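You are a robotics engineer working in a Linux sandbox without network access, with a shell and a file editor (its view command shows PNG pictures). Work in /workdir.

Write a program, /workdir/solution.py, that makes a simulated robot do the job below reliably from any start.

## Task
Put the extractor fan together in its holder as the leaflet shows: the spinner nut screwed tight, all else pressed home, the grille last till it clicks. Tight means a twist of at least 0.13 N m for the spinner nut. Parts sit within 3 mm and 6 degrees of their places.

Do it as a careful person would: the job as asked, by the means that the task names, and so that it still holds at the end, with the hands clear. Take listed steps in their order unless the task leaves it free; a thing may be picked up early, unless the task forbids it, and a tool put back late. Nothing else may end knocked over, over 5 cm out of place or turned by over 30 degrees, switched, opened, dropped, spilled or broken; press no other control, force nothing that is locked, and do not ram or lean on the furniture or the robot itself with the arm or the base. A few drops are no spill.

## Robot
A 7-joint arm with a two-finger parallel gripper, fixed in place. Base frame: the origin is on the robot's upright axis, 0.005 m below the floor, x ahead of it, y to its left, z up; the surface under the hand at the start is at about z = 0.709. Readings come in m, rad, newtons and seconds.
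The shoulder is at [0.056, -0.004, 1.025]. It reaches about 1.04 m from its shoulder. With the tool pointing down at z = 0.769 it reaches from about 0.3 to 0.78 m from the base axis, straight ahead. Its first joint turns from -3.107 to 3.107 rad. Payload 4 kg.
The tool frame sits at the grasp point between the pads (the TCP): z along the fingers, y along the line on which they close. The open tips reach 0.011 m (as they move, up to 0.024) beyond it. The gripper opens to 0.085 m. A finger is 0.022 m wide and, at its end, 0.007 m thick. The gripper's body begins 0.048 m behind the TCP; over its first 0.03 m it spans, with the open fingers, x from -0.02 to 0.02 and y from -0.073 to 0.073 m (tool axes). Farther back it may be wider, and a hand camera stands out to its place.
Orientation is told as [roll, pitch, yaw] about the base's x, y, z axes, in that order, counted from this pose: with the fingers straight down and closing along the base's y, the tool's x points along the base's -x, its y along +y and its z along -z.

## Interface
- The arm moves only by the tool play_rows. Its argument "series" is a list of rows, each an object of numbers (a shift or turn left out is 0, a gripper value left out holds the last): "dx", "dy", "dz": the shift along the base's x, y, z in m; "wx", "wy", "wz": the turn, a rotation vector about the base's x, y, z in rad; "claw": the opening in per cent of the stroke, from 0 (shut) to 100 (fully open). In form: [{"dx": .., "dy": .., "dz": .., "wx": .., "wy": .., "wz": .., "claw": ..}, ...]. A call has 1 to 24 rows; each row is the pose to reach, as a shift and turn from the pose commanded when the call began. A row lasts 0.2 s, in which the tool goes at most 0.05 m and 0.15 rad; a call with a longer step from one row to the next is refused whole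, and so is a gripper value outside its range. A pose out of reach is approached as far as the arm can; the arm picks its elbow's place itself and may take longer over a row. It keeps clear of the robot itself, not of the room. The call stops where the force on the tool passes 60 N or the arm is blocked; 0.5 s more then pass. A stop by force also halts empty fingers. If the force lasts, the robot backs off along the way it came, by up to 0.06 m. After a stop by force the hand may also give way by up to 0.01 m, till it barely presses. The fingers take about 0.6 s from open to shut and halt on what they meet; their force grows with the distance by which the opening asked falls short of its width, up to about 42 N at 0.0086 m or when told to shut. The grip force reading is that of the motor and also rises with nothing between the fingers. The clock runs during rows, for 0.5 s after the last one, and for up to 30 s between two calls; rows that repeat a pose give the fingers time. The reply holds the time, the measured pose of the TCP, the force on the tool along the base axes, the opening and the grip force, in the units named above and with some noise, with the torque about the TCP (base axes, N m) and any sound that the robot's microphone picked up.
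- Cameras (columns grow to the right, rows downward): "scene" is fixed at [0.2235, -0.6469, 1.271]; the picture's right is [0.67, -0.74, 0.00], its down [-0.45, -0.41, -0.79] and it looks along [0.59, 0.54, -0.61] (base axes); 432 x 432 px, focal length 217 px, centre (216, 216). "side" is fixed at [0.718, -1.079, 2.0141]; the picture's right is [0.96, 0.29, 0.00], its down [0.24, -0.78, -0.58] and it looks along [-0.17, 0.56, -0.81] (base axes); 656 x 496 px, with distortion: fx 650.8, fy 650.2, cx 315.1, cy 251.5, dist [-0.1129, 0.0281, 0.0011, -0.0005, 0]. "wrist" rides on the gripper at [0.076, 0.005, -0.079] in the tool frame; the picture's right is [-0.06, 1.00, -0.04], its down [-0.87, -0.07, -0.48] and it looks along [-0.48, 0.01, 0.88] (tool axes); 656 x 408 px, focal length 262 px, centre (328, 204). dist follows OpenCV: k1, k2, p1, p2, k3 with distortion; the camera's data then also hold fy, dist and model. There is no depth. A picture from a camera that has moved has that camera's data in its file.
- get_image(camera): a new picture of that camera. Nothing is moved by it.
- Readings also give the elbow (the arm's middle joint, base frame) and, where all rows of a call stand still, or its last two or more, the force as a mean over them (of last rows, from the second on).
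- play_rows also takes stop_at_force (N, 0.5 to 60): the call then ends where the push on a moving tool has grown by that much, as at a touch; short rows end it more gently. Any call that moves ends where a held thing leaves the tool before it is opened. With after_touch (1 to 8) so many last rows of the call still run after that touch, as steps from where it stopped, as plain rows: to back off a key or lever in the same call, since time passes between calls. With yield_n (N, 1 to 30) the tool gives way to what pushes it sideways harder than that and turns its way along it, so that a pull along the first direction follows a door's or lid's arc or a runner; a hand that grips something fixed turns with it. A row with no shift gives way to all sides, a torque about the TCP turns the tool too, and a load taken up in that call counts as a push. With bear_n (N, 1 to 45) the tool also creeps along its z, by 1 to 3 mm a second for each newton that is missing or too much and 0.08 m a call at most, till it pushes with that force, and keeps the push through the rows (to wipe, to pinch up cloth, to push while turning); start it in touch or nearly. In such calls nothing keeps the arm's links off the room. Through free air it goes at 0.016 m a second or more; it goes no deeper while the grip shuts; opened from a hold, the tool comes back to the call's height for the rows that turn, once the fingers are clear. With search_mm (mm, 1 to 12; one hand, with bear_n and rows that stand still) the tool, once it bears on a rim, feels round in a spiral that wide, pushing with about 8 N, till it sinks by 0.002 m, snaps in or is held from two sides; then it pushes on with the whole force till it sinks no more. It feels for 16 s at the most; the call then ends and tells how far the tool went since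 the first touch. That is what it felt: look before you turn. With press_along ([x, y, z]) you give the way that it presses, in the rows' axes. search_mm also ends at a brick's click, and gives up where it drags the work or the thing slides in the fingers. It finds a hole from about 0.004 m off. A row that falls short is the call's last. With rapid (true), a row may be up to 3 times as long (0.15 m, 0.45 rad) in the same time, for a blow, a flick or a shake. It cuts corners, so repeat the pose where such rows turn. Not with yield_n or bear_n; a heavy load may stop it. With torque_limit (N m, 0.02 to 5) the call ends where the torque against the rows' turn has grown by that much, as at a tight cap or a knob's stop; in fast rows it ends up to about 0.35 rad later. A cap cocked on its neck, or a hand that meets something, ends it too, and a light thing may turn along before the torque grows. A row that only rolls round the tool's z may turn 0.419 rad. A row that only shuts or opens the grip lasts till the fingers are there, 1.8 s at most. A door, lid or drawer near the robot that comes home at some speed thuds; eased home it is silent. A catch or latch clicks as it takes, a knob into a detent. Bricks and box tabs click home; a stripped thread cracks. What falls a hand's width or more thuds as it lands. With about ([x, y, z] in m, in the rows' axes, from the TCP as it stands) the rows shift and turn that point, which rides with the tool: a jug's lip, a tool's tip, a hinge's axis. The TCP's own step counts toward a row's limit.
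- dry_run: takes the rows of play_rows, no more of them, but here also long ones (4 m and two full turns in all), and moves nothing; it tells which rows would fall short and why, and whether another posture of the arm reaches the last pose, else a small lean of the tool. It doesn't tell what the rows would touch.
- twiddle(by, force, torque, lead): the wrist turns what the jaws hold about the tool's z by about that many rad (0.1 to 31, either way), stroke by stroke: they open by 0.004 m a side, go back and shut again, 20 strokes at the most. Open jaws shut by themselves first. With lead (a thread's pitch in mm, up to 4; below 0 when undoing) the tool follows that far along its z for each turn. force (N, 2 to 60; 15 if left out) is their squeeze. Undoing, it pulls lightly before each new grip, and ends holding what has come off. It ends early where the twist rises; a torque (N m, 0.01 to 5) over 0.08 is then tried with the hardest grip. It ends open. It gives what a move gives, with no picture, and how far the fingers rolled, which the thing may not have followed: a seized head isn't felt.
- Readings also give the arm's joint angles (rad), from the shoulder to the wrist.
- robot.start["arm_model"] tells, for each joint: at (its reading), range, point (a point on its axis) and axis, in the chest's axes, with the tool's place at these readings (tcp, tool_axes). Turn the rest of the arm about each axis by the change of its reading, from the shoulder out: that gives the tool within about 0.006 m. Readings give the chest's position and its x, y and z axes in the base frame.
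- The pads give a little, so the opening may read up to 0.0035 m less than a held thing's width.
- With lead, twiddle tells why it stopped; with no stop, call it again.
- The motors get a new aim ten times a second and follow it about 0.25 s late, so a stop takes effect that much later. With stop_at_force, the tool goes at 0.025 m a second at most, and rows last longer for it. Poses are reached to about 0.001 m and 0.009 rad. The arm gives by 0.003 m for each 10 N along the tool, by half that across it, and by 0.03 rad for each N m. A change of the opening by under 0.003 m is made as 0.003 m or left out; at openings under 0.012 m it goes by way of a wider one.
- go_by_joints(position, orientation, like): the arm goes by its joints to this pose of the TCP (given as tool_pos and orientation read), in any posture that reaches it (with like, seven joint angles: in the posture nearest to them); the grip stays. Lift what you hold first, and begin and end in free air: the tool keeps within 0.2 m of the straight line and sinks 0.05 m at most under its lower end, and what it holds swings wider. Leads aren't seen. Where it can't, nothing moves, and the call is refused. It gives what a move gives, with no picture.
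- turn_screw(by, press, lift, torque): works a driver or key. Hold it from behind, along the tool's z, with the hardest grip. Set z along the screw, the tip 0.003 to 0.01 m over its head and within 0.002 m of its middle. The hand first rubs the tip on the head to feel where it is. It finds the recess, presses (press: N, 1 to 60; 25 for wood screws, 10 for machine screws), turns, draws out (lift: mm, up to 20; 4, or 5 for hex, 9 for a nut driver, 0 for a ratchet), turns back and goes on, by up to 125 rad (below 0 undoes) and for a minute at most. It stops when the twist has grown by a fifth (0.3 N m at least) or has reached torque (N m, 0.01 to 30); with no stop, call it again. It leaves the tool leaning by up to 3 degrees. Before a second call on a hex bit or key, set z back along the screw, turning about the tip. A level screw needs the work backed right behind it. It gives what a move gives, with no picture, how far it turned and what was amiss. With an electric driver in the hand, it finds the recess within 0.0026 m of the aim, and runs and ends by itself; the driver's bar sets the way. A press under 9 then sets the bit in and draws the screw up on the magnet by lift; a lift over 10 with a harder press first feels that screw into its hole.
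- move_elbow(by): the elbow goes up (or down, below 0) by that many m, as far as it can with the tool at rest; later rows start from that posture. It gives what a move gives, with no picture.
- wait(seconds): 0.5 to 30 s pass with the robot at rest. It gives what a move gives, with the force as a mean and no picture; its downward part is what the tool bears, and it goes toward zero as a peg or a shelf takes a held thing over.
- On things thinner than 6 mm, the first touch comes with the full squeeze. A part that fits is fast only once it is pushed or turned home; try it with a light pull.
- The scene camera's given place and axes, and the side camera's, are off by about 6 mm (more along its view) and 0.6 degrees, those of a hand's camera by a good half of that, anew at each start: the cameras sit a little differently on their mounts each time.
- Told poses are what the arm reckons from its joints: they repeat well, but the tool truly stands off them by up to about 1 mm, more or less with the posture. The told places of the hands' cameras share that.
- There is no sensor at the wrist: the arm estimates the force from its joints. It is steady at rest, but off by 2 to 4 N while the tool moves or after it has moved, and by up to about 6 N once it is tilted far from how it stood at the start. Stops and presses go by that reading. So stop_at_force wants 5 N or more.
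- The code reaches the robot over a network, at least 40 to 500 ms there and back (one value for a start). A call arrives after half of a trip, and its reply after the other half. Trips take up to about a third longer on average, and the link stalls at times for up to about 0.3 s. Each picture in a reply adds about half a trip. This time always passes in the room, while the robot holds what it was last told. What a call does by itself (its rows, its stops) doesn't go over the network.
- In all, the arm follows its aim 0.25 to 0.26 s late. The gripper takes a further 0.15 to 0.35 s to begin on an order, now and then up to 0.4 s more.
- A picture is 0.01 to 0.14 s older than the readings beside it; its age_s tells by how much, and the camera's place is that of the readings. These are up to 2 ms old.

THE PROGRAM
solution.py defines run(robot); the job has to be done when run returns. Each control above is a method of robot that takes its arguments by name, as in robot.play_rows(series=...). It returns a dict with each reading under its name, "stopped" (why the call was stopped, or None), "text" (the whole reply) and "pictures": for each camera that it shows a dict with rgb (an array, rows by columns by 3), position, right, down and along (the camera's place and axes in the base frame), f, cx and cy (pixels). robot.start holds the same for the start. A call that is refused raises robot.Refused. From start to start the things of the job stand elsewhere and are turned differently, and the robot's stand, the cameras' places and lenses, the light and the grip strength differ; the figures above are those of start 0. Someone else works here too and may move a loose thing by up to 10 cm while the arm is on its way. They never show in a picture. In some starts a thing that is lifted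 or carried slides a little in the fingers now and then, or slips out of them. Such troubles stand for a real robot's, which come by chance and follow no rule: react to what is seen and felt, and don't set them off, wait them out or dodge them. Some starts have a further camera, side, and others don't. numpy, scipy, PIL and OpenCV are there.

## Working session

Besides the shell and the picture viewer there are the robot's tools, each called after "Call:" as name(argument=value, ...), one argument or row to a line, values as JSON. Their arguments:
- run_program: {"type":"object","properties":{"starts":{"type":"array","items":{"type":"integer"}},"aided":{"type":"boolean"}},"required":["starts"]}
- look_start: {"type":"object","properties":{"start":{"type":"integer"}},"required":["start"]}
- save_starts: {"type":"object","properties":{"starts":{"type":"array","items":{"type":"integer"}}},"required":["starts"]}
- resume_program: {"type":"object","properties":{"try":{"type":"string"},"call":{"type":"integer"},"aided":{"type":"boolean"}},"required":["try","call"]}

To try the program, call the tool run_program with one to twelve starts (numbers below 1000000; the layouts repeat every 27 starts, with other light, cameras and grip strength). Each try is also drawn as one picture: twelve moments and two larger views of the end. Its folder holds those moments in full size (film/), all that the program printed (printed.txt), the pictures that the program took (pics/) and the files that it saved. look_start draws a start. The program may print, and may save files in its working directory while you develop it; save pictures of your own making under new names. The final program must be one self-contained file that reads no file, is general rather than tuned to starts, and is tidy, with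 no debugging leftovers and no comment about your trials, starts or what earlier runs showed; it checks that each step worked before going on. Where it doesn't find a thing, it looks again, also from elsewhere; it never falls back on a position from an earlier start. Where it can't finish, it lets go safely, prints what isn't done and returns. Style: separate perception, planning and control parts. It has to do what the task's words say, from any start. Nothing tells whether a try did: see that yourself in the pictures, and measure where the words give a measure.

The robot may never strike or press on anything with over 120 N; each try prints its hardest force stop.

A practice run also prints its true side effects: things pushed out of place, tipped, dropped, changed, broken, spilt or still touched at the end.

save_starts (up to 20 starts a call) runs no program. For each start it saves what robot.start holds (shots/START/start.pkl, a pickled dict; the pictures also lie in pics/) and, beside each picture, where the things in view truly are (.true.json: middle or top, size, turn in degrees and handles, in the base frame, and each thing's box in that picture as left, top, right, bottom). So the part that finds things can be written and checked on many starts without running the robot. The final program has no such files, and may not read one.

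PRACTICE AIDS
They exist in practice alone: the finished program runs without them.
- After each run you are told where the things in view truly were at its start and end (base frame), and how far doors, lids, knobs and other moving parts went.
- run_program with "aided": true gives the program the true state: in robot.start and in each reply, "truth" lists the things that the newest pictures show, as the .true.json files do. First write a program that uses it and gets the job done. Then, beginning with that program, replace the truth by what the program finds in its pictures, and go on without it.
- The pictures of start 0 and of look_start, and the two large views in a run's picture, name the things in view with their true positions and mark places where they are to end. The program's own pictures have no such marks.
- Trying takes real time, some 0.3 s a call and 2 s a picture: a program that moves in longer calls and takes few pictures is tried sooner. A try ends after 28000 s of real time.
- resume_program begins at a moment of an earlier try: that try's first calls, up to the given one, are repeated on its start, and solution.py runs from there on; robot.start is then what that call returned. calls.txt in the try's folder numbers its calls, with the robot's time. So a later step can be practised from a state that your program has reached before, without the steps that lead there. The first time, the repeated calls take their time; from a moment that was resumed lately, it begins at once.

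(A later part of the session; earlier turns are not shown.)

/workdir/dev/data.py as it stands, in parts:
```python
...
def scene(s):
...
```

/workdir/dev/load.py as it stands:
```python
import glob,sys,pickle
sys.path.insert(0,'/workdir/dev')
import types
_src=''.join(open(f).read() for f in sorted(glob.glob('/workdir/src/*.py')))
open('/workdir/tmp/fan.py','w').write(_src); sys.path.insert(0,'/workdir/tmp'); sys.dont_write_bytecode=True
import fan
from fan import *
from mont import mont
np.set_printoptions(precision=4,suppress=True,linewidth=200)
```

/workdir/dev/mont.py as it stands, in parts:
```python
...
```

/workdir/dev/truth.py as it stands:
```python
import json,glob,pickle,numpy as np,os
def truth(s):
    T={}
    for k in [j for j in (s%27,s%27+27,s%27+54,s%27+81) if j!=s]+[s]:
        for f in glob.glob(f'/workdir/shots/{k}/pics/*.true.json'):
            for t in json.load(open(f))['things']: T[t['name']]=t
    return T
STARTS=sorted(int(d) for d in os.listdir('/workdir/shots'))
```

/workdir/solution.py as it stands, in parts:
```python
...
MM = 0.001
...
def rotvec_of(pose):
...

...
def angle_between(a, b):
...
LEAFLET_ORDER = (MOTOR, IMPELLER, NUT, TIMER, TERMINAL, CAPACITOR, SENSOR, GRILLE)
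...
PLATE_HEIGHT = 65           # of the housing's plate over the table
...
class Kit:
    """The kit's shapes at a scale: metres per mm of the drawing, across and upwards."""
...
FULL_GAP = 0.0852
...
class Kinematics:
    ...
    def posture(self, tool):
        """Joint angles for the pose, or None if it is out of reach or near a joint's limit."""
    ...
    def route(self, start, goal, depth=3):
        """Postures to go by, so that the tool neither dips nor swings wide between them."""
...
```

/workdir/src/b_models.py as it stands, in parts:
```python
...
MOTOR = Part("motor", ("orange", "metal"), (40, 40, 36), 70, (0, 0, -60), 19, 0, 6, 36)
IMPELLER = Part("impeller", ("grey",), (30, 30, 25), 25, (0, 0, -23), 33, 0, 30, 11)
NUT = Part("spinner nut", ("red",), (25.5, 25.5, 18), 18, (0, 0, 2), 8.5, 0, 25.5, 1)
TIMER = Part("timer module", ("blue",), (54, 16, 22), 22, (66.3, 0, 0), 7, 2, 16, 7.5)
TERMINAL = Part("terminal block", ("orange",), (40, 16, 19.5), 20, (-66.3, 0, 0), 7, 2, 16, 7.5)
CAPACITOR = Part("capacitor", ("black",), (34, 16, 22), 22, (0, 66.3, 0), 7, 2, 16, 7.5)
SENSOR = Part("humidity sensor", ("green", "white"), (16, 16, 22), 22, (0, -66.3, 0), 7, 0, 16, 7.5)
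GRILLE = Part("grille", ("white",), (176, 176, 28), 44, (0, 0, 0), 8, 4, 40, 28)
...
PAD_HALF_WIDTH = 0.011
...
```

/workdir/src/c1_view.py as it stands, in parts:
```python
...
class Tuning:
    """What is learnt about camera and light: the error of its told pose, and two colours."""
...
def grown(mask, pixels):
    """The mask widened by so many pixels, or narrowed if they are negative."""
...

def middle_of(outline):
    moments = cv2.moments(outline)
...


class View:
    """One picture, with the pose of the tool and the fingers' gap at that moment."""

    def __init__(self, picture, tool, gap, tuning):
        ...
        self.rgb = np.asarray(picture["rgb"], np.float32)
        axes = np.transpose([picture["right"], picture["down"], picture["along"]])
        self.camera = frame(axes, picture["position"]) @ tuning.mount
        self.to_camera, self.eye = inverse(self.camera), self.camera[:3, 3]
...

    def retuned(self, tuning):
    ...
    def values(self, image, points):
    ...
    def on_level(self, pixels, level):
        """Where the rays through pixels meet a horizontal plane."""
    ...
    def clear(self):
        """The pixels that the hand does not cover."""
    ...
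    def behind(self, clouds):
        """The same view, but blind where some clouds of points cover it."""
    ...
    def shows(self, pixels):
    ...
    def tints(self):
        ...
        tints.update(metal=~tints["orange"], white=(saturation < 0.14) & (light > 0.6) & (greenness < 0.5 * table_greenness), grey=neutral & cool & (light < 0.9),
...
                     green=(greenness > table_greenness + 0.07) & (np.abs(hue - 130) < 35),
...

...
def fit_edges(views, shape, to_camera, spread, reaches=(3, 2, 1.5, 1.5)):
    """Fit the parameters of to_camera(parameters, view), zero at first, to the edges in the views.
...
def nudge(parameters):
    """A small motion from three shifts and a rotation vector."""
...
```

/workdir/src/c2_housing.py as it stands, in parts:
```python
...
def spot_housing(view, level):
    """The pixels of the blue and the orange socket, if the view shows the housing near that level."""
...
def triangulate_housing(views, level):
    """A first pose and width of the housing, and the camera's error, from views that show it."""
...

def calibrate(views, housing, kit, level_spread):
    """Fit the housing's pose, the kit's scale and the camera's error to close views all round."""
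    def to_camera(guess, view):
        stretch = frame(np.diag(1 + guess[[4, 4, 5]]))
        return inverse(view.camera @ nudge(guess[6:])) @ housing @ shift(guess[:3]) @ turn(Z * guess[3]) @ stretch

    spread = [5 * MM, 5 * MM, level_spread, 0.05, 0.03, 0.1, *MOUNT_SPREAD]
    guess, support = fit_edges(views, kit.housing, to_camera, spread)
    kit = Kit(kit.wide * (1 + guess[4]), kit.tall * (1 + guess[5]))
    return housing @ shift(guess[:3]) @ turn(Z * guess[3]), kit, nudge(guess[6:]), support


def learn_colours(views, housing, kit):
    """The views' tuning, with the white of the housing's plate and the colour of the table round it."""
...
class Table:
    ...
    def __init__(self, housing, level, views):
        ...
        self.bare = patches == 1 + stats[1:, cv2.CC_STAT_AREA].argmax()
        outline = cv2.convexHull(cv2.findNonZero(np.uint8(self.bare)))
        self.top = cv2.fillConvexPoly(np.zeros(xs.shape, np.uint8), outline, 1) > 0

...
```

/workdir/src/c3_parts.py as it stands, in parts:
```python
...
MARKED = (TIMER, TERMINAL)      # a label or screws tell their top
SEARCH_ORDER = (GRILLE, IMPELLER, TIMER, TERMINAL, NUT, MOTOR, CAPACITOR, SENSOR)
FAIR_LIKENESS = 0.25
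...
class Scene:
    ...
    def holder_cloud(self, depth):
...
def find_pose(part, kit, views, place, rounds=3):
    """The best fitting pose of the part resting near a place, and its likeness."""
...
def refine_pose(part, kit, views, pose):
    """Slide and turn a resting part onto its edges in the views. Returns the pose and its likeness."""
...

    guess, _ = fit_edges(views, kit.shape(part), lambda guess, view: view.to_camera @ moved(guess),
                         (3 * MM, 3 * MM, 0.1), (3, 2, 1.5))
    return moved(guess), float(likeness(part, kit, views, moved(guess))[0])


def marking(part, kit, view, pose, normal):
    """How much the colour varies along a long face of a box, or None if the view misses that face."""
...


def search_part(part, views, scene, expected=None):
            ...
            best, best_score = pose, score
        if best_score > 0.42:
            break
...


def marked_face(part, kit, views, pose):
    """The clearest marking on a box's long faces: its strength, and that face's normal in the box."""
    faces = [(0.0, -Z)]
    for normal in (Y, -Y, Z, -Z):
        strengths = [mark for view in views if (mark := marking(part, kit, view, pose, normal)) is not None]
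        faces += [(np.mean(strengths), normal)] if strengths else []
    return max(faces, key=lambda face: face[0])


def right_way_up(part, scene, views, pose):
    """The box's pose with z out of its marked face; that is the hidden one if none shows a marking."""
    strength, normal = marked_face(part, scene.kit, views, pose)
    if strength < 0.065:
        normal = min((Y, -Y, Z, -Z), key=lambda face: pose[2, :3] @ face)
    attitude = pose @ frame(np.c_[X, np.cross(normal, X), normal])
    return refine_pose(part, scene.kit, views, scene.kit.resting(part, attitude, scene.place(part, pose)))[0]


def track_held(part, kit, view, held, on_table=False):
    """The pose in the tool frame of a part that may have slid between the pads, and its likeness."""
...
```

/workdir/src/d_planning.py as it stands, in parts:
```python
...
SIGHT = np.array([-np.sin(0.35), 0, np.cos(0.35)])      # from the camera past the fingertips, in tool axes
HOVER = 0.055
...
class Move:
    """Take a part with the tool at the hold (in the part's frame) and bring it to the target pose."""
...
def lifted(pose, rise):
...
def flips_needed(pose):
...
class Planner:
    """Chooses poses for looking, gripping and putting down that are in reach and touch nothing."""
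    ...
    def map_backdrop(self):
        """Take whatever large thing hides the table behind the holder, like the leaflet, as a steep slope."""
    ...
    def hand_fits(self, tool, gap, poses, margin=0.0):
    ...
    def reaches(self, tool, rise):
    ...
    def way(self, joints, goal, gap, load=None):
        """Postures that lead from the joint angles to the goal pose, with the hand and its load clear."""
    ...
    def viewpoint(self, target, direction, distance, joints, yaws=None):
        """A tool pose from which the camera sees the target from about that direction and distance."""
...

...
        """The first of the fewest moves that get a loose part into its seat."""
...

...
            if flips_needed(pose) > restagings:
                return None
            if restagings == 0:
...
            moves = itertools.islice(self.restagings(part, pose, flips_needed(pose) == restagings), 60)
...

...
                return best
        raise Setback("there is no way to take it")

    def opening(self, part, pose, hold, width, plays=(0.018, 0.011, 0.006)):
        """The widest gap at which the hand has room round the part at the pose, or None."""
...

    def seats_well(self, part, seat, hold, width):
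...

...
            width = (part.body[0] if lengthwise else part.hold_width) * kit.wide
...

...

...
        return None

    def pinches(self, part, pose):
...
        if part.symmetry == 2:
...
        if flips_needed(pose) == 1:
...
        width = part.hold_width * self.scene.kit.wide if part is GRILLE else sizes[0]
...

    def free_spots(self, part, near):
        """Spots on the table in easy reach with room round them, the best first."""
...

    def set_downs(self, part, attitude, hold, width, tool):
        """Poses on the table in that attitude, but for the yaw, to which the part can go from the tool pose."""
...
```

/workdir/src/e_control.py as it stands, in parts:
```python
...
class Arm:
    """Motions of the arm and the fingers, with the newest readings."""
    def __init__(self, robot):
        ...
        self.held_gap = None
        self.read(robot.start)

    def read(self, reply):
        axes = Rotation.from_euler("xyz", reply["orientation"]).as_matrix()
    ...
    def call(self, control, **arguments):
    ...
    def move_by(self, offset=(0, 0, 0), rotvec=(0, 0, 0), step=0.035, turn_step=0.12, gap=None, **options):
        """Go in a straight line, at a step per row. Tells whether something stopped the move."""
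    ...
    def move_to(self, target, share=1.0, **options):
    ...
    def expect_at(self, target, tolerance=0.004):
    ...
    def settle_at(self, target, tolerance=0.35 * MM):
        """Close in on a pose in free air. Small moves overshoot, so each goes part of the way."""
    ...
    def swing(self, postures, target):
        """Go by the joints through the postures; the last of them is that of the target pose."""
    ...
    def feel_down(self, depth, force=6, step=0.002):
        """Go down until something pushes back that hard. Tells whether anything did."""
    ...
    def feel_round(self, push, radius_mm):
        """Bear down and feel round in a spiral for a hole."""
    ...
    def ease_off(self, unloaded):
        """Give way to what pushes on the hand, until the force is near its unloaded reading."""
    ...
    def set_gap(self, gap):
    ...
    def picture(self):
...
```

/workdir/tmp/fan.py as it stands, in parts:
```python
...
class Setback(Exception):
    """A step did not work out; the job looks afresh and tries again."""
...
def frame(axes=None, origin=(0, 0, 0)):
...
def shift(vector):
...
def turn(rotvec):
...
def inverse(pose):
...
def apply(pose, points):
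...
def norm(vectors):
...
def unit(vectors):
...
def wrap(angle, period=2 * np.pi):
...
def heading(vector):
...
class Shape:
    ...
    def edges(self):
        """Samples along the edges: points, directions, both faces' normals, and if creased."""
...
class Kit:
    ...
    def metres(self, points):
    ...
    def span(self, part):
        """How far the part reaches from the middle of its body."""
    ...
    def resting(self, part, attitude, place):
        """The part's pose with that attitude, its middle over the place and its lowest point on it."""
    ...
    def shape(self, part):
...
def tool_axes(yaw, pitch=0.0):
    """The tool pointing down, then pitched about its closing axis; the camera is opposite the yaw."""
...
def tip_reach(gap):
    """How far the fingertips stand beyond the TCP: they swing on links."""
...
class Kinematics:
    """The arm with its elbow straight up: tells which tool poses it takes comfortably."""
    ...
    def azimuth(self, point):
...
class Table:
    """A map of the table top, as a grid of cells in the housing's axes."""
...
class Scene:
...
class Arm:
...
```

View /workdir/tmp/a.png

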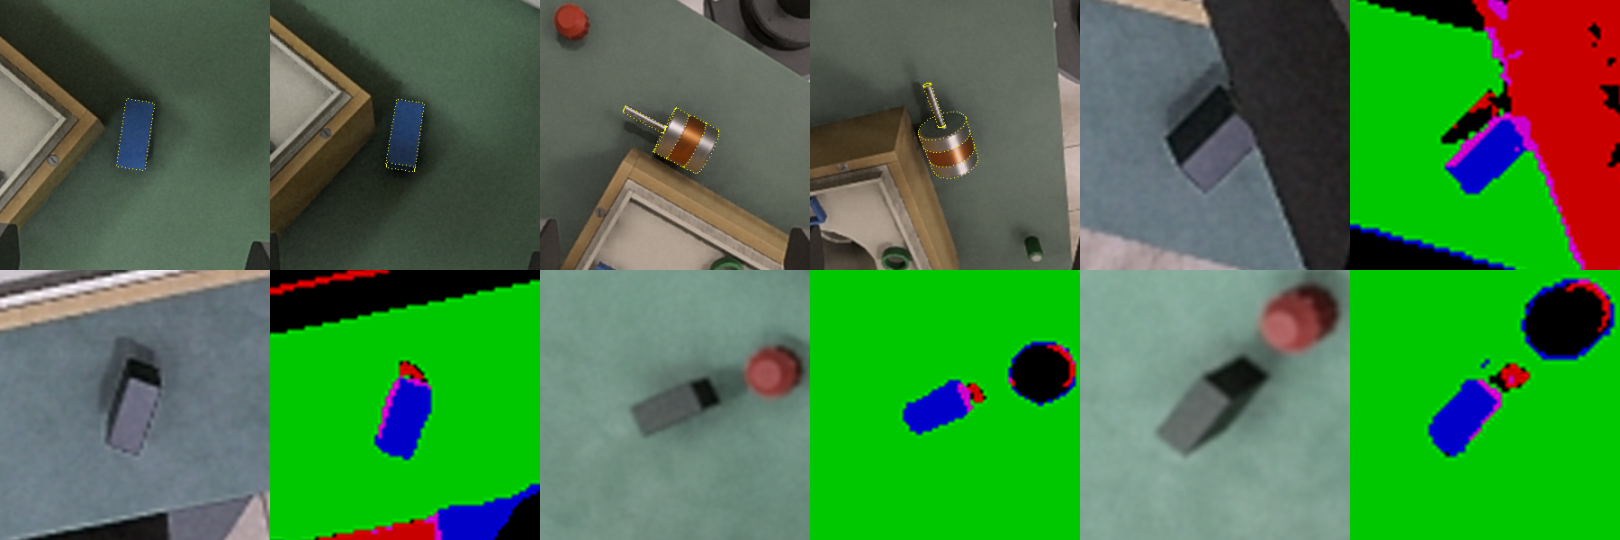

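```bash
cd /workdir
python3 - <<'E'
p='/workdir/src/c1_view.py'; s=open(p).read()
s=s.replace("black=(neutral & (light < 0.5)) | (light < 0.13),","black=(neutral & (light < 0.8)) | (light < 0.33 * max(self.tuning.table / self.tuning.white)),")
open(p,'w').write(s)
p='/workdir/src/d_planning.py'; s=open(p).read()
a=s.index("    def mounting("); b=s.index("    def free_spots")
s=s[:a]+'''    def seatings(self, part):
        """The holds and seat poses of the plainest kind that works: straight down across the part, if it can."""
        kit, boxy = self.scene.kit, part.symmetry == 2
        seats = [self.scene.seat(part) @ turn(Z * angle) for angle in np.linspace(0, 2 * np.pi, part.symmetry or 12, endpoint=False)]
        for lean, lengthwise in itertools.product((0, 0.15, 0.3, 0.45) if part is not NUT else [0], range(1 + boxy)):
            width = (part.body[0] if lengthwise else part.hold_width) * kit.wide
            tips = part.hold_above * kit.tall + 2.2 * MM + PAD_HALF_WIDTH * np.sin(lean)
            holds = [shift(tips * Z) @ tool_axes(step * np.pi / 12, pitch) @ shift(-tip_reach(width) * Z)
                     for step in range(6 * lengthwise, 24, 12 if boxy else 1) for pitch in {lean, -lean}]
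            if any(self.seats_well(part, seats[0], hold, width) for hold in holds):
                return [(hold, width, seat) for hold in holds for seat in seats]
        raise Setback("the hand cannot get to its seat")

    def mounting(self, part, pose, seatings):
        """The move of an upright part to its seat in which the hand turns least, or None."""
        def cost(seating):
            tools = pose @ seating[0], seating[2] @ seating[0]
            first, last = (wrap(heading(tool[:, 0]) - self.kinematics.azimuth(tool[:, 3])) for tool in tools)
            return 1.5 * abs(first - last) + abs(last)

        openings = {}
        for hold, width, seat in sorted(seatings, key=cost):
            if id(hold) not in openings:
                openings[id(hold)] = self.reaches(pose @ hold, HOVER) and self.opening(part, pose, hold, width)
            if openings[id(hold)] and self.seats_well(part, seat, hold, width):
                return Move(hold, width, openings[id(hold)], seat, mounts=True)
        return None

    def pinches(self, part, pose):
        """Ways to close the fingers level on the resting part: the direction, the width, and how far off its middle."""
        sizes, middle = self.scene.kit.metres(part.body), np.zeros(3)
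        if part.symmetry == 2:
            level = [k for k in range(3) if abs(pose[2, k]) < 0.5]
            return [(sign * pose[:3, k], sizes[k], share * sizes[0] * X) for k in level for sign in (1, -1)
                    for share in ((0, 0.33, -0.33) if k and 0 in level else [0])]
        if flips_needed(pose) == 1:
            ways = [(unit(np.cross(pose[:3, 2], Z)), sizes[0], middle)]
            ways += [(pose[:3, 2], sizes[2], pose[2, :3] * 0.015 * (part is MOTOR))]
            return [(sign * across, width, aside) for across, width, aside in ways for sign in (1, -1)]
        width = part.hold_width * self.scene.kit.wide if part is GRILLE else sizes[0]
        return [(turn(Z * k * np.pi / 6)[:3, 0], width, middle) for k in range(12)]

    def hold_for(self, part, axes, width, aside, ups):
        """The hold with those axes in the part's frame, as deep as the fingertips may go with each way up."""
        kit = self.scene.kit
        tips = kit.middle(part) + aside + 0.007 * axes[:, 2]
        for up in ups:
            floor = part.hold_above * kit.tall if part in (IMPELLER, GRILLE) else (kit.shape(part).corners @ up).min()
            least = floor + 2 * MM + PAD_HALF_WIDTH * abs(axes[:, 0] @ up) + (width / 2 + 0.013) * abs(axes[:, 1] @ up)
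            tips = tips + up * max(0.0, least - tips @ up)
        return frame(axes, tips - tip_reach(width) * axes[:, 2])

    def restagings(self, part, pose, flipping):
        """Moves that put the part on a free spot, if flipping a quarter turn nearer to upright; the best first."""
        grips = []
        for (across, width, aside), side in itertools.product(self.pinches(part, pose), (1, -1)):
            attitude = turn(-side * flipping * across * np.pi / 2) @ pose
            on_end = part.symmetry == 2 and abs(attitude[2, 0]) > 0.5
            if flipping and (flips_needed(attitude) >= flips_needed(pose) or on_end):
                continue
            rolls = (0, 0.2, -0.2) if part is MOTOR and flips_needed(pose) == 1 and not aside.any() else [0]
            pitches = (0.48, 0.62, 0.95, 1.09) if flipping else (0, 0.2, 0.35, 0.5, 0.65, 0.8, 0.95, 1.1)
            for pitch, roll in itertools.product(pitches, rolls):
                axes = inverse(pose) @ turn(roll * pose[:3, 2]) @ tool_axes(heading(across) - np.pi / 2, side * pitch)
                hold = self.hold_for(part, axes[:3, :3], width, aside, (pose[2, :3], attitude[2, :3]))
                grips.append((pitch + 3 * abs(roll) + 4 * width + 30 * norm(aside), hold, width, attitude))
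        for _, hold, width, attitude in sorted(grips, key=lambda grip: grip[0]):
            if self.reaches(pose @ hold, HOVER) and (opening := self.opening(part, pose, hold, width)):
                for target in itertools.islice(self.set_downs(part, attitude, hold, width, pose @ hold), 20):
                    yield Move(hold, width, opening, target)

'''+s[b:]
a=s.index("    def next_move("); b=s.index("    def opening")
s=s[:a]+'''    def next_move(self, part, least_restagings=0):
        """The first of the fewest moves that get a loose part into its seat."""
        seatings = self.seatings(part)

        def first_move(pose, restagings):
            if flips_needed(pose) > restagings:
                return None
            if restagings == 0:
                return self.mounting(part, pose, seatings)
            moves = itertools.islice(self.restagings(part, pose, flips_needed(pose) == restagings), 60)
            return next((move for move in moves if first_move(move.target, restagings - 1)), None)

        for count in range(least_restagings, 4):
            if best := first_move(self.scene.loose[part], count):
                return best
        raise Setback("there is no way to take it")

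'''+s[b:]
open(p,'w').write(s)
E
cat > dev/t_cramp.py <<'E'
from data import *
rng=np.random.default_rng(0); res={}
for s in (109,114,120,122,134):
    D,T,H,kit,zt,V=scene(s); sc=Scene(kit,H,Table(H,zt,V[:11])); K=Kinematics(D['start'])
    sc.loose[GRILLE]=search_part(GRILLE,V[:5],sc); pl=Planner(K,sc,apply(inverse(V[0].tool),V[0].eye))
    for p,rest in ((MOTOR,ON_SIDE),(TIMER,ON_SIDE),(TERMINAL,ON_SIDE),(CAPACITOR,UPRIGHT),(NUT,UPRIGHT),(SENSOR,UPRIGHT),(SENSOR,ON_SIDE),(TIMER,ON_HEAD)):
        n=0
        while n<(10 if p.symmetry or p is MOTOR else 3):
            pos=apply(sc.table.frame,[rng.uniform(-.2,.2),rng.uniform(-.2,.09),0]); pose=kit.resting(p,turn(Z*rng.uniform(0,6.3))@rest,pos)
            g=(np.abs(apply(inverse(H)@pose,kit.shape(p).edges[0])[:,:2]).max(1)-98*kit.wide).min()
            if not .005<g<.025: continue
            n+=1; sc.loose={p:pose}; t0=time.time()
            try: pl.next_move(p); ok=1
            except Setback: ok=0; print(s,p.name,'gap %.0f'%(g/MM),np.round(apply(inverse(H),pos)[:2]/MM),round(np.degrees(heading((inverse(H)@pose)[:,0]))),'r %.2f'%norm(pos[:2]-K.shoulder[:2]))
            res.setdefault((p.name,flips_needed(rest)),[]).append((ok,time.time()-t0))
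for k,v in res.items(): v=np.array(v); print(k,v[:,0].mean(),v[:,1].max().round(1))
E
cd dev && (python3 t_cramp.py > ../tmp/cramp.txt & python3 t_plan.py 113 114 115 116 117 119 120 129 130; wait; cat ../tmp/cramp.txt)
```

```text
113 13+1s tim:P0FM:FM ter:P11FM:P11FM
114 18+1s imp:P20M tim:FAIL:FAIL ter:FM:P11FM cap:M9L
115 19+1s mot:P0FM tim:FM:P0FM
116 9+1s tim:P0FM:F36M ter:P0FM:FM cap:P20M
117 10+0s mot:F30M
119 11+0s SURVEY capac 10 ter:P11M cap:P29M
120 28+1s mot:P11F54M imp:P29M tim:FM:P0FM ter:FM:P0FM cap:M9L
129 13+0s ter:FM:P11F62M cap:P11M
130 13+1s SURVEY timer 4 mot:P0FM tim:P0FM:P0FM ter:P0FM:FM cap:P11M9LTraceback (most recent call last):
  File "/workdir/dev/t_cramp.py", line 1, in <module>
    from data import *
  File "/workdir/dev/data.py", line 1, in <module>
    from load import *
  File "/workdir/dev/load.py", line 9, in <module>
    np.set_printoptions(precision=4,suppress=True,linewidth=200)
    ^^
NameError: name 'np' is not defined
```

```bash
cd /workdir/dev && sed -i "s#open('/workdir/tmp/fan.py','w').write(_src);#import os; _t=f'/workdir/tmp/fan{os.getpid()}.tmp'; open(_t,'w').write(_src); os.replace(_t,'/workdir/tmp/fan.py');#" load.py && timeout 500 python3 t_cramp.py
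```

```text
114 terminal block gap 7 [-114.   26.] 122 r 0.70
114 humidity sensor gap 16 [117.  55.] 118 r 0.77
120 timer module gap 17 [150.  46.] 62 r 0.72
120 timer module gap 7 [147.  69.] -32 r 0.74
120 capacitor gap 5 [-128.  -40.] -109 r 0.59
120 humidity sensor gap 13 [130.  38.] 149 r 0.71
120 humidity sensor gap 6 [ -66. -123.] 116 r 0.51
122 terminal block gap 9 [  40. -140.] 151 r 0.40
122 timer module gap 12 [ -20. -135.] 175 r 0.38
('motor', 1) 1.0 1.0
('timer module', 1) 0.96 0.4
('terminal block', 1) 0.96 0.5
('capacitor', 0) 0.98 0.7
('spinner nut', 0) 1.0 0.2
('humidity sensor', 0) 0.8666666666666667 1.4
('humidity sensor', 1) 0.9333333333333333 0.2
('timer module', 2) 0.98 0.5
```

```bash
cd /workdir && python3 - <<'E'
p='/workdir/src/d_planning.py'; s=open(p).read()
s=s.replace("rolls = (0, 0.2, -0.2) if part is MOTOR and flips_needed(pose) == 1 and not aside.any() else [0]","rolls = [0] if flipping or part in (IMPELLER, GRILLE) else (0, 0.13, -0.13, 0.26, -0.26)")
s=s.replace("turn(roll * pose[:3, 2])","turn(roll * np.cross(across, Z))").replace("3 * abs(roll)","8 * abs(roll)")
open(p,'w').write(s)
E
cd dev && (python3 t_cramp.py > ../tmp/cramp.txt & python3 t_plan.py 114; wait; cat ../tmp/cramp.txt)
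```

```text
114 19+1s imp:P20M tim:P21FM:P21FM ter:FM:P11FM cap:M9L
120 capacitor gap 5 [-128.  -40.] -109 r 0.59
120 humidity sensor gap 6 [ -66. -123.] 116 r 0.51
('motor', 1) 1.0 0.4
('timer module', 1) 1.0 0.4
('terminal block', 1) 1.0 0.9
('capacitor', 0) 0.98 3.1
('spinner nut', 0) 1.0 0.3
('humidity sensor', 0) 0.9333333333333333 6.3
('humidity sensor', 1) 1.0 0.3
('timer module', 2) 1.0 0.6
```

```bash
cd /workdir && cat > src/f_job.py <<'E'
# ======================================================================================
# The job
# ======================================================================================

def slanted(towards, angle):
    """A line of sight that leans from straight down towards a level direction."""
    return np.sin(angle) * unit(towards * [1, 1, 0]) - np.cos(angle) * Z


class Scout:
    """Moves the camera about, and keeps the scene up to date."""

    def __init__(self, arm):
        self.arm, self.tuning = arm, Tuning()
        self.scene = self.planner = None
        self.overviews = []

    def look(self):
        return View(self.arm.picture(), self.arm.pose, self.arm.gap, self.tuning)

    def travel(self, target, load=None):
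        self.arm.swing(self.planner.way(self.arm.joints, target, self.arm.gap, load), target)

    def look_at(self, target, direction, distance, yaws=None):
        self.travel(self.planner.viewpoint(target, direction, distance, self.arm.joints, yaws))
        return self.look()

    def rebuild(self, housing, kit, error=np.eye(4)):
        """Set the scene up anew for a pose and scale of the housing and a further error of the camera."""
        moved = Tuning(self.tuning.mount @ error)
        self.tuning = learn_colours([view.retuned(moved) for view in self.overviews], housing, kit)
        self.overviews = [view.retuned(self.tuning) for view in self.overviews]
        table = Table(housing, housing[2, 3] - PLATE_HEIGHT * kit.tall, self.overviews)
        self.scene = Scene(kit, housing, table)
        self.planner = Planner(self.arm.kinematics, self.scene, self.arm.camera[:3, 3])

    def overlook(self, azimuth, height):
        """Look down from that height, as far out as the arm easily gets."""
        kinematics = self.arm.kinematics
        poses = (shift([*kinematics.shoulder[:2], height]) @ turn(Z * azimuth) @ shift(radius * X) @ tool_axes(np.pi, 0.4)
                 for radius in np.arange(0.5, 0.3, -0.02))
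        pose = next((pose for pose in poses if kinematics.posture(pose) is not None), None)
        if pose is not None:
            self.arm.swing(kinematics.route(self.arm.joints, kinematics.posture(pose)), pose)
        return self.look()

    def find_housing(self):
        """Sweep round until the housing shows, then place it from two sides."""
        first_height = self.arm.pose[2, 3]
        level = first_height - 0.27
        for rise, azimuth in itertools.product((0, 0.07), (-0.3, 0.4, -1.0, 1.1, 0.05, -0.65, 0.75, -1.6, 1.7)):
            view = self.overlook(azimuth, first_height + rise)
            if (pixels := spot_housing(view, level)) is not None:
                bearing = self.arm.kinematics.azimuth(view.on_level(pixels, level).mean(0))
                self.overviews = [view] + [self.overlook(bearing + aside, first_height + rise) for aside in (-0.17, 0.17)]
                if found := triangulate_housing(self.overviews, level):
                    housing, wide, error = found
                    return self.rebuild(housing, Kit(wide, wide), error)
        raise Setback("the housing is nowhere to be seen")

    def survey(self, depth=-0.09):
        """Views of the table from end to end."""
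        table = self.scene.table
        return [self.look_at(apply(table.frame, (x, depth, 0)), -Z, 0.38) for x in (-0.44, -0.22, 0, 0.22, 0.44)]

    def touch(self, point, margin):
        """The height of the surface at about that point, as the shut fingertips feel it."""
        arm = self.arm
        poses = (shift(point) @ tool_axes(arm.kinematics.azimuth(point) + np.pi + yaw) @ shift(-tip_reach(0) * Z)
                 for yaw in (0, 1.5, -1.5))
        pose = max(poses, key=lambda pose: self.planner.hand_fits(lifted(pose, 0.005), 0, {}))
        above = lifted(pose, self.planner.travel_level - point[2])
        self.travel(above)
        arm.move_to(lifted(pose, margin))
        if not arm.feel_down(2 * margin):
            raise Setback("the fingertips met no surface")
        height = arm.pose[2, 3] - tip_reach(0)
        arm.move_to(above)
        return height

    def measure_workplace(self):
        """Find housing, table and camera error from views all round, and the heights by touch."""
        self.find_housing()
        self.overviews += self.survey()
        self.rebuild(self.scene.housing, self.scene.kit)
        middle, close = self.scene.housing[:3, 3], []
        for spin, pitch, distance in ((-2.2, 0, 0.19), (-1.1, 0.5, 0.14), (0, 0, 0.15), (1.1, -0.1, 0.19), (2.2, 0.4, 0.14)):
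            yaw = self.arm.kinematics.azimuth(middle) + np.pi + spin
            close.append(self.look_at(middle, tool_axes(yaw, pitch)[:3, :3] @ SIGHT, distance, [yaw]))
        housing, wide, error = triangulate_housing(self.overviews[:3] + close, middle[2])
        self.rebuild(housing, Kit(wide, wide), error)

        def fit(level_spread, tall_spread):
            views = self.overviews[:3] + [view.retuned(self.tuning) for view in close]
            self.rebuild(*calibrate(views, self.scene.housing, self.scene.kit, level_spread, tall_spread))

        fit(5 * MM, 0.1)
        housing, kit = self.scene.housing, self.scene.kit
        self.arm.set_gap(0)
        plate = self.touch(apply(housing, kit.metres((50, -55, 0))), 0.008)
        table = self.touch(self.planner.barest_spot(), 0.025)
        self.arm.set_gap(FULL_GAP)
        self.rebuild(lifted(housing, plate - housing[2, 3]), Kit(kit.wide, (plate - table) / PLATE_HEIGHT))
        fit(0.001 * MM, 0.00001)
        self.search(self.overviews[3:])
        self.planner.map_backdrop()

    def search(self, views):
        """Find the parts that are missing in the views."""
        for part in SEARCH_ORDER:
            if part not in self.scene.poses() and (pose := search_part(part, views, self.scene)) is not None:
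                self.scene.loose[part] = pose

    def review(self, view):
        """Follow the loose parts that the view shows to be no longer where they were."""
        scene, view = self.scene, view.behind([self.scene.holder_cloud(0)])
        for part, pose in scene.loose.items():
            if has_moved(part, scene.kit, view, pose, 8 * MM):
                found = search_part(part, [view], scene, scene.place(part, pose))
                scene.loose[part] = pose if found is None else found

    def locate(self, part):
        """A view from over the part: where it was, or else wherever a new survey finds it."""
        scene = self.scene
        for depth in (None, -0.14, 0.0):
            if depth is not None:
                self.search(self.survey(depth))
            if part in scene.loose:
                place = scene.place(part, scene.loose.pop(part))
                view = self.look_at(place, -Z, 0.26)
                self.review(view)
                if (pose := search_part(part, [view], scene, place)) is not None:
                    scene.loose[part] = pose
                    return view
        raise Setback("it is nowhere to be seen")

    def inspect(self, part):
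        """Find out exactly how the part lies. Returns the views of it."""
        scene, kit = self.scene, self.scene.kit
        self.arm.set_gap(FULL_GAP)
        views = [self.locate(part).behind([scene.holder_cloud(0)])]
        pose = scene.loose[part]
        middle = apply(pose, kit.middle(part))
        sides = [scene.housing[:3, 3] - middle + 0.2 * (middle - self.arm.kinematics.shoulder)]
        if part in MARKED:
            sides = [sign * pose[:3, k] for k in (1, 2) for sign in (1, -1) if abs(pose[2, k]) < 0.5]
        for side in sides:
            views.append(self.look_at(middle, slanted(side, 0.75 if part in MARKED else 0.5), max(0.2, 2.3 * kit.span(part)))
                         .behind([scene.holder_cloud(0)]))
            pose, score = find_pose(part, kit, views, scene.place(part, pose))
            if part in MARKED and marked_face(part, kit, views, pose)[0] > 0.14:
                break
        if any(has_moved(part, kit, view, pose, 4 * MM) for view in views):
            raise Setback("it moved while being looked at")
        scene.loose[part] = right_way_up(part, scene, views, pose) if part in MARKED else pose
        return views


class Fitter:
    """Takes the parts, stands them up where needed, and fits them."""

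    def __init__(self, arm, scout):
        self.arm, self.scout, self.scene, self.planner = arm, scout, scout.scene, scout.planner
        self.kit = self.scene.kit
        self.held = None        # the pose of the part in the tool frame

    def install(self, part):
        """Bring the part home, trying afresh after setbacks."""
        move = None
        for _ in range(12):
            try:
                views = self.scout.inspect(part)
                move = self.planner.next_move(part)
                self.pick(part, move, views)
                if move.mounts:
                    return self.mount(part, move)
                self.put_down(part, move.target)
            except Setback as setback:
                print(f"{part.name}: {setback}; trying again")
                self.let_go(part, move)
        raise Setback(f"the {part.name} could not be fitted")

    def pick(self, part, move, views):
        arm, scene = self.arm, self.scene
        pose = scene.loose[part]
        arm.set_gap(move.opening)
        self.scout.travel(lifted(pose @ move.hold, HOVER))
        view = self.scout.look().behind([scene.holder_cloud(0)])
        if has_moved(part, self.kit, view, pose, 3 * MM):
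            raise Setback("it is no longer where it was")
        pose, _ = refine_pose(part, self.kit, views + [view], pose)
        arm.move_to(pose @ move.hold, step=0.005, stop_at_force=10)
        arm.expect_at(pose @ move.hold, 3 * MM)
        arm.grip(move.width)
        del scene.loose[part]
        self.held = shift(apply(inverse(arm.pose), (pose @ move.hold)[:3, 3]) * [1, 0, 1]) @ inverse(move.hold)
        if move.mounts:
            self.held, _ = track_held(part, self.kit, self.scout.look(), self.held, on_table=True)
        arm.move_by(HOVER * Z, step=0.015)

    def carry(self, part, target, rise):
        """Bring the part over the target pose, and see how it sits in the fingers there. Returns the view."""
        load = apply(self.held, self.kit.shape(part).edges[0][::3])
        self.scout.travel(lifted(target @ inverse(self.held), rise), load)
        view = self.scout.look()
        self.held, _ = track_held(part, self.kit, view, self.held)
        return view

    def put_down(self, part, target):
        arm = self.arm
        self.carry(part, target, HOVER)
        arm.move_to(lifted(target @ inverse(self.held), 0.03), step=0.015)
        arm.feel_down(0.022, force=8, step=0.005) or arm.feel_down(0.0085)
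        self.scene.loose[part] = target
        self.release(0.014, HOVER)

    def release(self, play, rise):
        self.arm.set_gap(self.arm.gap + play)
        self.arm.move_by(rise * Z, step=0.02)

    def let_go(self, part, move):
        """Get the hand empty and clear after a setback."""
        arm = self.arm
        if arm.held_gap:
            try:
                arm.move_by(HOVER * Z, step=0.015)
                for target in self.planner.set_downs(part, move.target, inverse(self.held), move.width, arm.pose):
                    return self.put_down(part, target)
            except Setback as setback:
                print(f"{part.name}: {setback}")
        self.release(0.007, max(0.0, self.planner.travel_level + 0.03 - arm.pose[2, 3]))

    def mount(self, part, move):
        arm, scene = self.arm, self.scene
        seat = inverse(scene.housing) @ move.target
        view = self.carry(part, move.target, self.planner.travel_level - move.target[2, 3])
        if part is not GRILLE:
            scene.housing = track_housing(scene, view, [apply(arm.pose @ self.held, self.kit.shape(part).corners)])
        home = scene.housing @ seat @ inverse(self.held)
        mouth = part.entry * self.kit.tall
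        arm.move_to(lifted(home, mouth + 5 * MM), step=0.012)
        arm.settle_at(lifted(home, mouth + 5 * MM))
        arm.sounds.clear()
        if part is NUT:
            self.screw_on(home, mouth)
        else:
            self.push_in(home, mouth)
        self.release(0.007, self.planner.travel_level + 0.03 - arm.pose[2, 3])
        self.check_seated(part, scene.housing @ seat)
        scene.fitted.append(part)

    def push_in(self, home, mouth):
        arm, unloaded = self.arm, self.arm.force
        arm.feel_down(mouth + 6 * MM, force=7)
        if arm.pose[2, 3] - home[2, 3] > mouth - 2.5 * MM:
            arm.feel_round(12, 4)
            arm.ease_off(unloaded)
        if arm.pose[2, 3] - home[2, 3] > mouth - 2 * MM:
            raise Setback("it did not find its way in")
        for force in (16, 30, 44):
            if any("snap" in sound for sound in arm.sounds):
                break
            arm.feel_down(arm.pose[2, 3] - home[2, 3] + 0.7 * MM * force, force, step=0.0012)
        arm.ease_off(unloaded)

    def screw_on(self, home, mouth):
        arm = self.arm
        arm.feel_down(mouth + 5 * MM)
        for _ in range(7):
            arm.held_gap = None
            arm.call("twiddle", by=25, force=20, torque=0.2, lead=1.25)
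            if arm.stopped:
                break
        arm.move_to(shift(home[:3, 3]) @ frame(arm.pose[:3, :3]))
        arm.set_gap(0)
        arm.move_by(rotvec=-0.6 * Z, turn_step=0.03, torque_limit=0.45)

    def check_seated(self, part, seat):
        view = self.scout.look()
        refine_pose(part, self.kit, [view], seat)


def run(robot):
    arm = Arm(robot)
    scout = Scout(arm)
    try:
        scout.measure_workplace()
        fitter = Fitter(arm, scout)
        for part in LEAFLET_ORDER:
            fitter.install(part)
    except Setback as setback:
        fitted = scout.scene.fitted if scout.scene else []
        print(f"Stopped, as {setback}. Not fitted:", ", ".join(part.name for part in LEAFLET_ORDER if part not in fitted))
    else:
        print("The fan is assembled.")
E
python3 - <<'E'
p='/workdir/src/e_control.py'; s=open(p).read()
s=s.replace('''        self.read(robot.start)
''','''        self.read(robot.start)
        self.camera = inverse(self.pose) @ camera_of(robot.start["pictures"]["wrist"])
''')
open(p,'w').write(s)
p='/workdir/src/c1_view.py'; s=open(p).read()
s=s.replace('''        axes = np.transpose([picture["right"], picture["down"], picture["along"]])
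        self.camera = frame(axes, picture["position"]) @ tuning.mount''','''        self.camera = camera_of(picture) @ tuning.mount''')
a=s.index("def middle_of"); b=s.index("class View")
s=s[:a]+'''def camera_of(picture):
    return frame(np.transpose([picture["right"], picture["down"], picture["along"]]), picture["position"])


'''+s[b:]
open(p,'w').write(s)
p='/workdir/src/c2_housing.py'; s=open(p).read()
s=s.replace("kit, level_spread):","kit, level_spread, tall_spread):").replace("0.05, 0.03, 0.1, *MOUNT","0.05, 0.03, tall_spread, *MOUNT")
s=s.replace('''to_camera, spread)
''','''to_camera, spread, (3, 3, 2, 2, 1.5, 1.5))
    if support < 0.4:
        raise Setback("the housing does not match its drawing")
''').replace("nudge(guess[6:]), support","nudge(guess[6:])")
s=s.replace('''        outline = cv2.convexHull(cv2.findNonZero''','''        self.empty = self.bare & (np.sum(seen, 0) > 0.7 * np.sum([view.values(view.clear, self.cells) for view in views], 0))
        outline = cv2.convexHull(cv2.findNonZero''')
open(p,'w').write(s)
p='/workdir/src/d_planning.py'; s=open(p).read()
s=s.replace('''    def free_spots''','''    def barest_spot(self):
        """The spot in easy reach that is farthest from anything that is not table."""
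        table = self.scene.table
        easy = np.abs(norm(table.cells[..., :2] - self.kinematics.shoulder[:2]) - 0.48) < 0.11
        room = cv2.distanceTransform(np.uint8(grown(grown(table.empty, 1), -1)), cv2.DIST_L2, 3)
        return table.cells[easy][room[easy].argmax()]

    def free_spots''')
open(p,'w').write(s)
p='/workdir/src/c3_parts.py'; s=open(p).read()
s=s.replace('''def marking(''','''def has_moved(part, kit, view, pose, tolerance):
    """Whether the view shows enough of the part's place to tell that it is not there."""
    pixels = view.pixels(apply(pose, kit.shape(part).edges[0]))
    if view.shows(pixels).mean() < 0.6:
        return False
    seen, score = refine_pose(part, kit, [view], pose)
    return score < 0.6 * FAIR_LIKENESS or norm(apply(seen, kit.middle(part)) - apply(pose, kit.middle(part))) > tolerance


def marking(''')
s=s.replace("(3 * MM, 3 * MM, 0.1), (3, 2, 1.5))","(3 * MM, 3 * MM, 1e-6 if spinning else 0.1), (3, 2, 1.5))")
s=s.replace("    guess, _ = fit_edges(views, kit.shape(part), lambda guess, view: view.to_camera @ moved(guess),","    spinning = part in (MOTOR, NUT, SENSOR) and abs(pose[2, 2]) > 0.5\n    guess, _ = fit_edges(views, kit.shape(part), lambda guess, view: view.to_camera @ moved(guess),")
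a=s.index("def marked_face"); b=s.index("    attitude = pose @ frame(np.c_[X")
s=s[:a]+'''def marked_face(part, kit, views, pose):
    """The long face of a box that most likely is marked: the marking's strength, and the face's normal.

    A face that no view shows counts as faintly marked, the one on the table least so.
    """
    faces = []
    for normal in (Y, -Y, Z, -Z):
        strengths = [mark for view in views if (mark := marking(part, kit, view, pose, normal)) is not None]
        faces.append((np.mean(strengths) if strengths else 0.07 + 0.015 * pose[2, :3] @ normal, normal))
    return max(faces, key=lambda face: face[0])


def right_way_up(part, scene, views, pose):
    """The box's pose with its z out of the marked face."""
    _, normal = marked_face(part, scene.kit, views, pose)
'''+s[b:]
s=s.replace("best_score > 0.42","best_score > 0.38")
open(p,'w').write(s)
E
cat > dev/trace.py <<'E'


# ---------------- dev trace (not part of the final program) ----------------
import pickle as _pk, time as _tm, traceback as _tb
_NAME={MOTOR:'fan motor',IMPELLER:'impeller',NUT:'spinner nut',TIMER:'timer module',TERMINAL:'terminal block',CAPACITOR:'capacitor',SENSOR:'humidity sensor',GRILLE:'front grille'}
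_LOG=[]; _S=dict(part=None,truth={})
def _r(x,k=1,n=1): return np.round(np.asarray(x,float)*k,n).tolist()
class _Tap:
    def __init__(s,robot): s.r=robot; s.start=robot.start; s.Refused=robot.Refused
    def __getattr__(s,name):
        def f(**kw):
            try: d=getattr(s.r,name)(**kw)
            except s.Refused as e: _LOG.append((name,kw,str(e))); print('   .%d'%len(_LOG),name,'REFUSED',e); raise
            _LOG.append((name,kw,d)); n=len(_LOG)
            if name=='get_image':
                t=[t for t in d.get('truth',[]) if t['name']==_NAME.get(_S['part'])]
                print('   .%d pic'%n,*[(x['centre'],x['yaw'],x['tilt']) for x in t])
            else:
                o={k:v for k,v in kw.items() if k not in('series','position','orientation','like')}
                if 'series' in kw: l=kw['series'][-1]; o['d']=_r([l.get(k,0) for k in('dx','dy','dz')],1e3)
                print('   .%d'%n,name[:4],o or '','t%.0f'%d['time'],_r(d['tool_pos'],1e3),_r(d['orientation'],1,2),'F',_r(d['force'],1,0),'g%.1f'%(d['finger_gap']*1e3),(d['stopped'] or '')[:70],*re.findall('heard: .*',d['text']))
            return d
        return f
def _wrap(owner,name,before=None,after=None):
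    old=getattr(owner,name) if owner else globals()[name]
    def f(*a,**k):
        if before: before(*a,**k)
        r=old(*a,**k)
        if after: after(r,*a,**k)
        return r
    setattr(owner,name,f) if owner else globals().__setitem__(name,f)
def _inst(s,part): _S['part']=part; print('==',part.name,'call',len(_LOG),'cpu %.0f'%_tm.process_time())
_wrap(Fitter,'install',_inst)
_wrap(Scout,'measure_workplace',None,lambda r,s:print('SCENE',_r(s.scene.housing[:3,3],1e3),_r(heading(s.scene.housing[:,0]),57.3),_r([s.scene.kit.wide,s.scene.kit.tall],1e3,3),'zt',_r(s.scene.table.level,1e3),'mount',_r(s.tuning.mount[:3,3],1e3),'missing',[p.name for p in LEAFLET_ORDER if p not in s.scene.loose]))
_wrap(Planner,'next_move',None,lambda m,s,p,*a:print(' PLAN',_r(apply(s.scene.loose[p],s.scene.kit.metres((0,0,p.height/2))),1e3),'flips',flips_needed(s.scene.loose[p]),'mount' if m.mounts else ('to',_r(m.target[:2,3],1e3,0),flips_needed(m.target)),'pitch',_r(angle_between((s.scene.loose[p]@m.hold)[:3,2],-Z),57.3,0),'w',_r([m.width,m.opening],1e3)))
_wrap(None,'track_held',None,lambda r,p,k,v,h,**kw:print(' HELD d',_r(apply(r[0],k.middle(p))-apply(h,k.middle(p)),1e3),_r(rotvec_of(r[0]@inverse(h)),57.3),'s%.2f'%r[1]))
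_wrap(None,'track_housing',None,lambda r,s,*a:print(' HOUSE d',_r((r-s.housing)[:2,3],1e3),_r(rotvec_of(r@inverse(s.housing))[2],57.3,2)))
_wrap(None,'marked_face',None,lambda r,p,k,vs,pose:print(' MARK',[(_r(pose[2,:3]@n,1,0),[round(m,3) for v in vs if (m:=marking(p,k,v,pose,n)) is not None]) for n in (Y,-Y,Z,-Z)]))
_wrap(None,'has_moved',None,lambda r,p,k,v,pose,*a:r and print(' MOVED',p.name,'s%.2f'%refine_pose(p,k,[v],pose)[1]))
_run=run
def run(robot):
    try: _run(_Tap(robot))
    except Exception: print(_tb.format_exc())
    print('END calls',len(_LOG),'cpu %.0f'%_tm.process_time())
    if not hasattr(robot,'replay'): _pk.dump((dict(robot.start),_LOG),open('log.pkl','wb'))
E
cat > dev/build.sh <<'E'
#!/bin/bash
# build.sh [final]
cd /workdir; if [ "$1" = final ]; then cat src/*.py > solution.py; else cat src/*.py dev/trace.py > solution.py; fi; python3 -B -c "import solution" && wc -l solution.py
E
chmod +x dev/build.sh; sed -i "s/if not hasattr(robot,'replay'):/if type(robot).__name__!='Replay':/" dev/trace.py; dev/build.sh
```

```text
1621 solution.py
```

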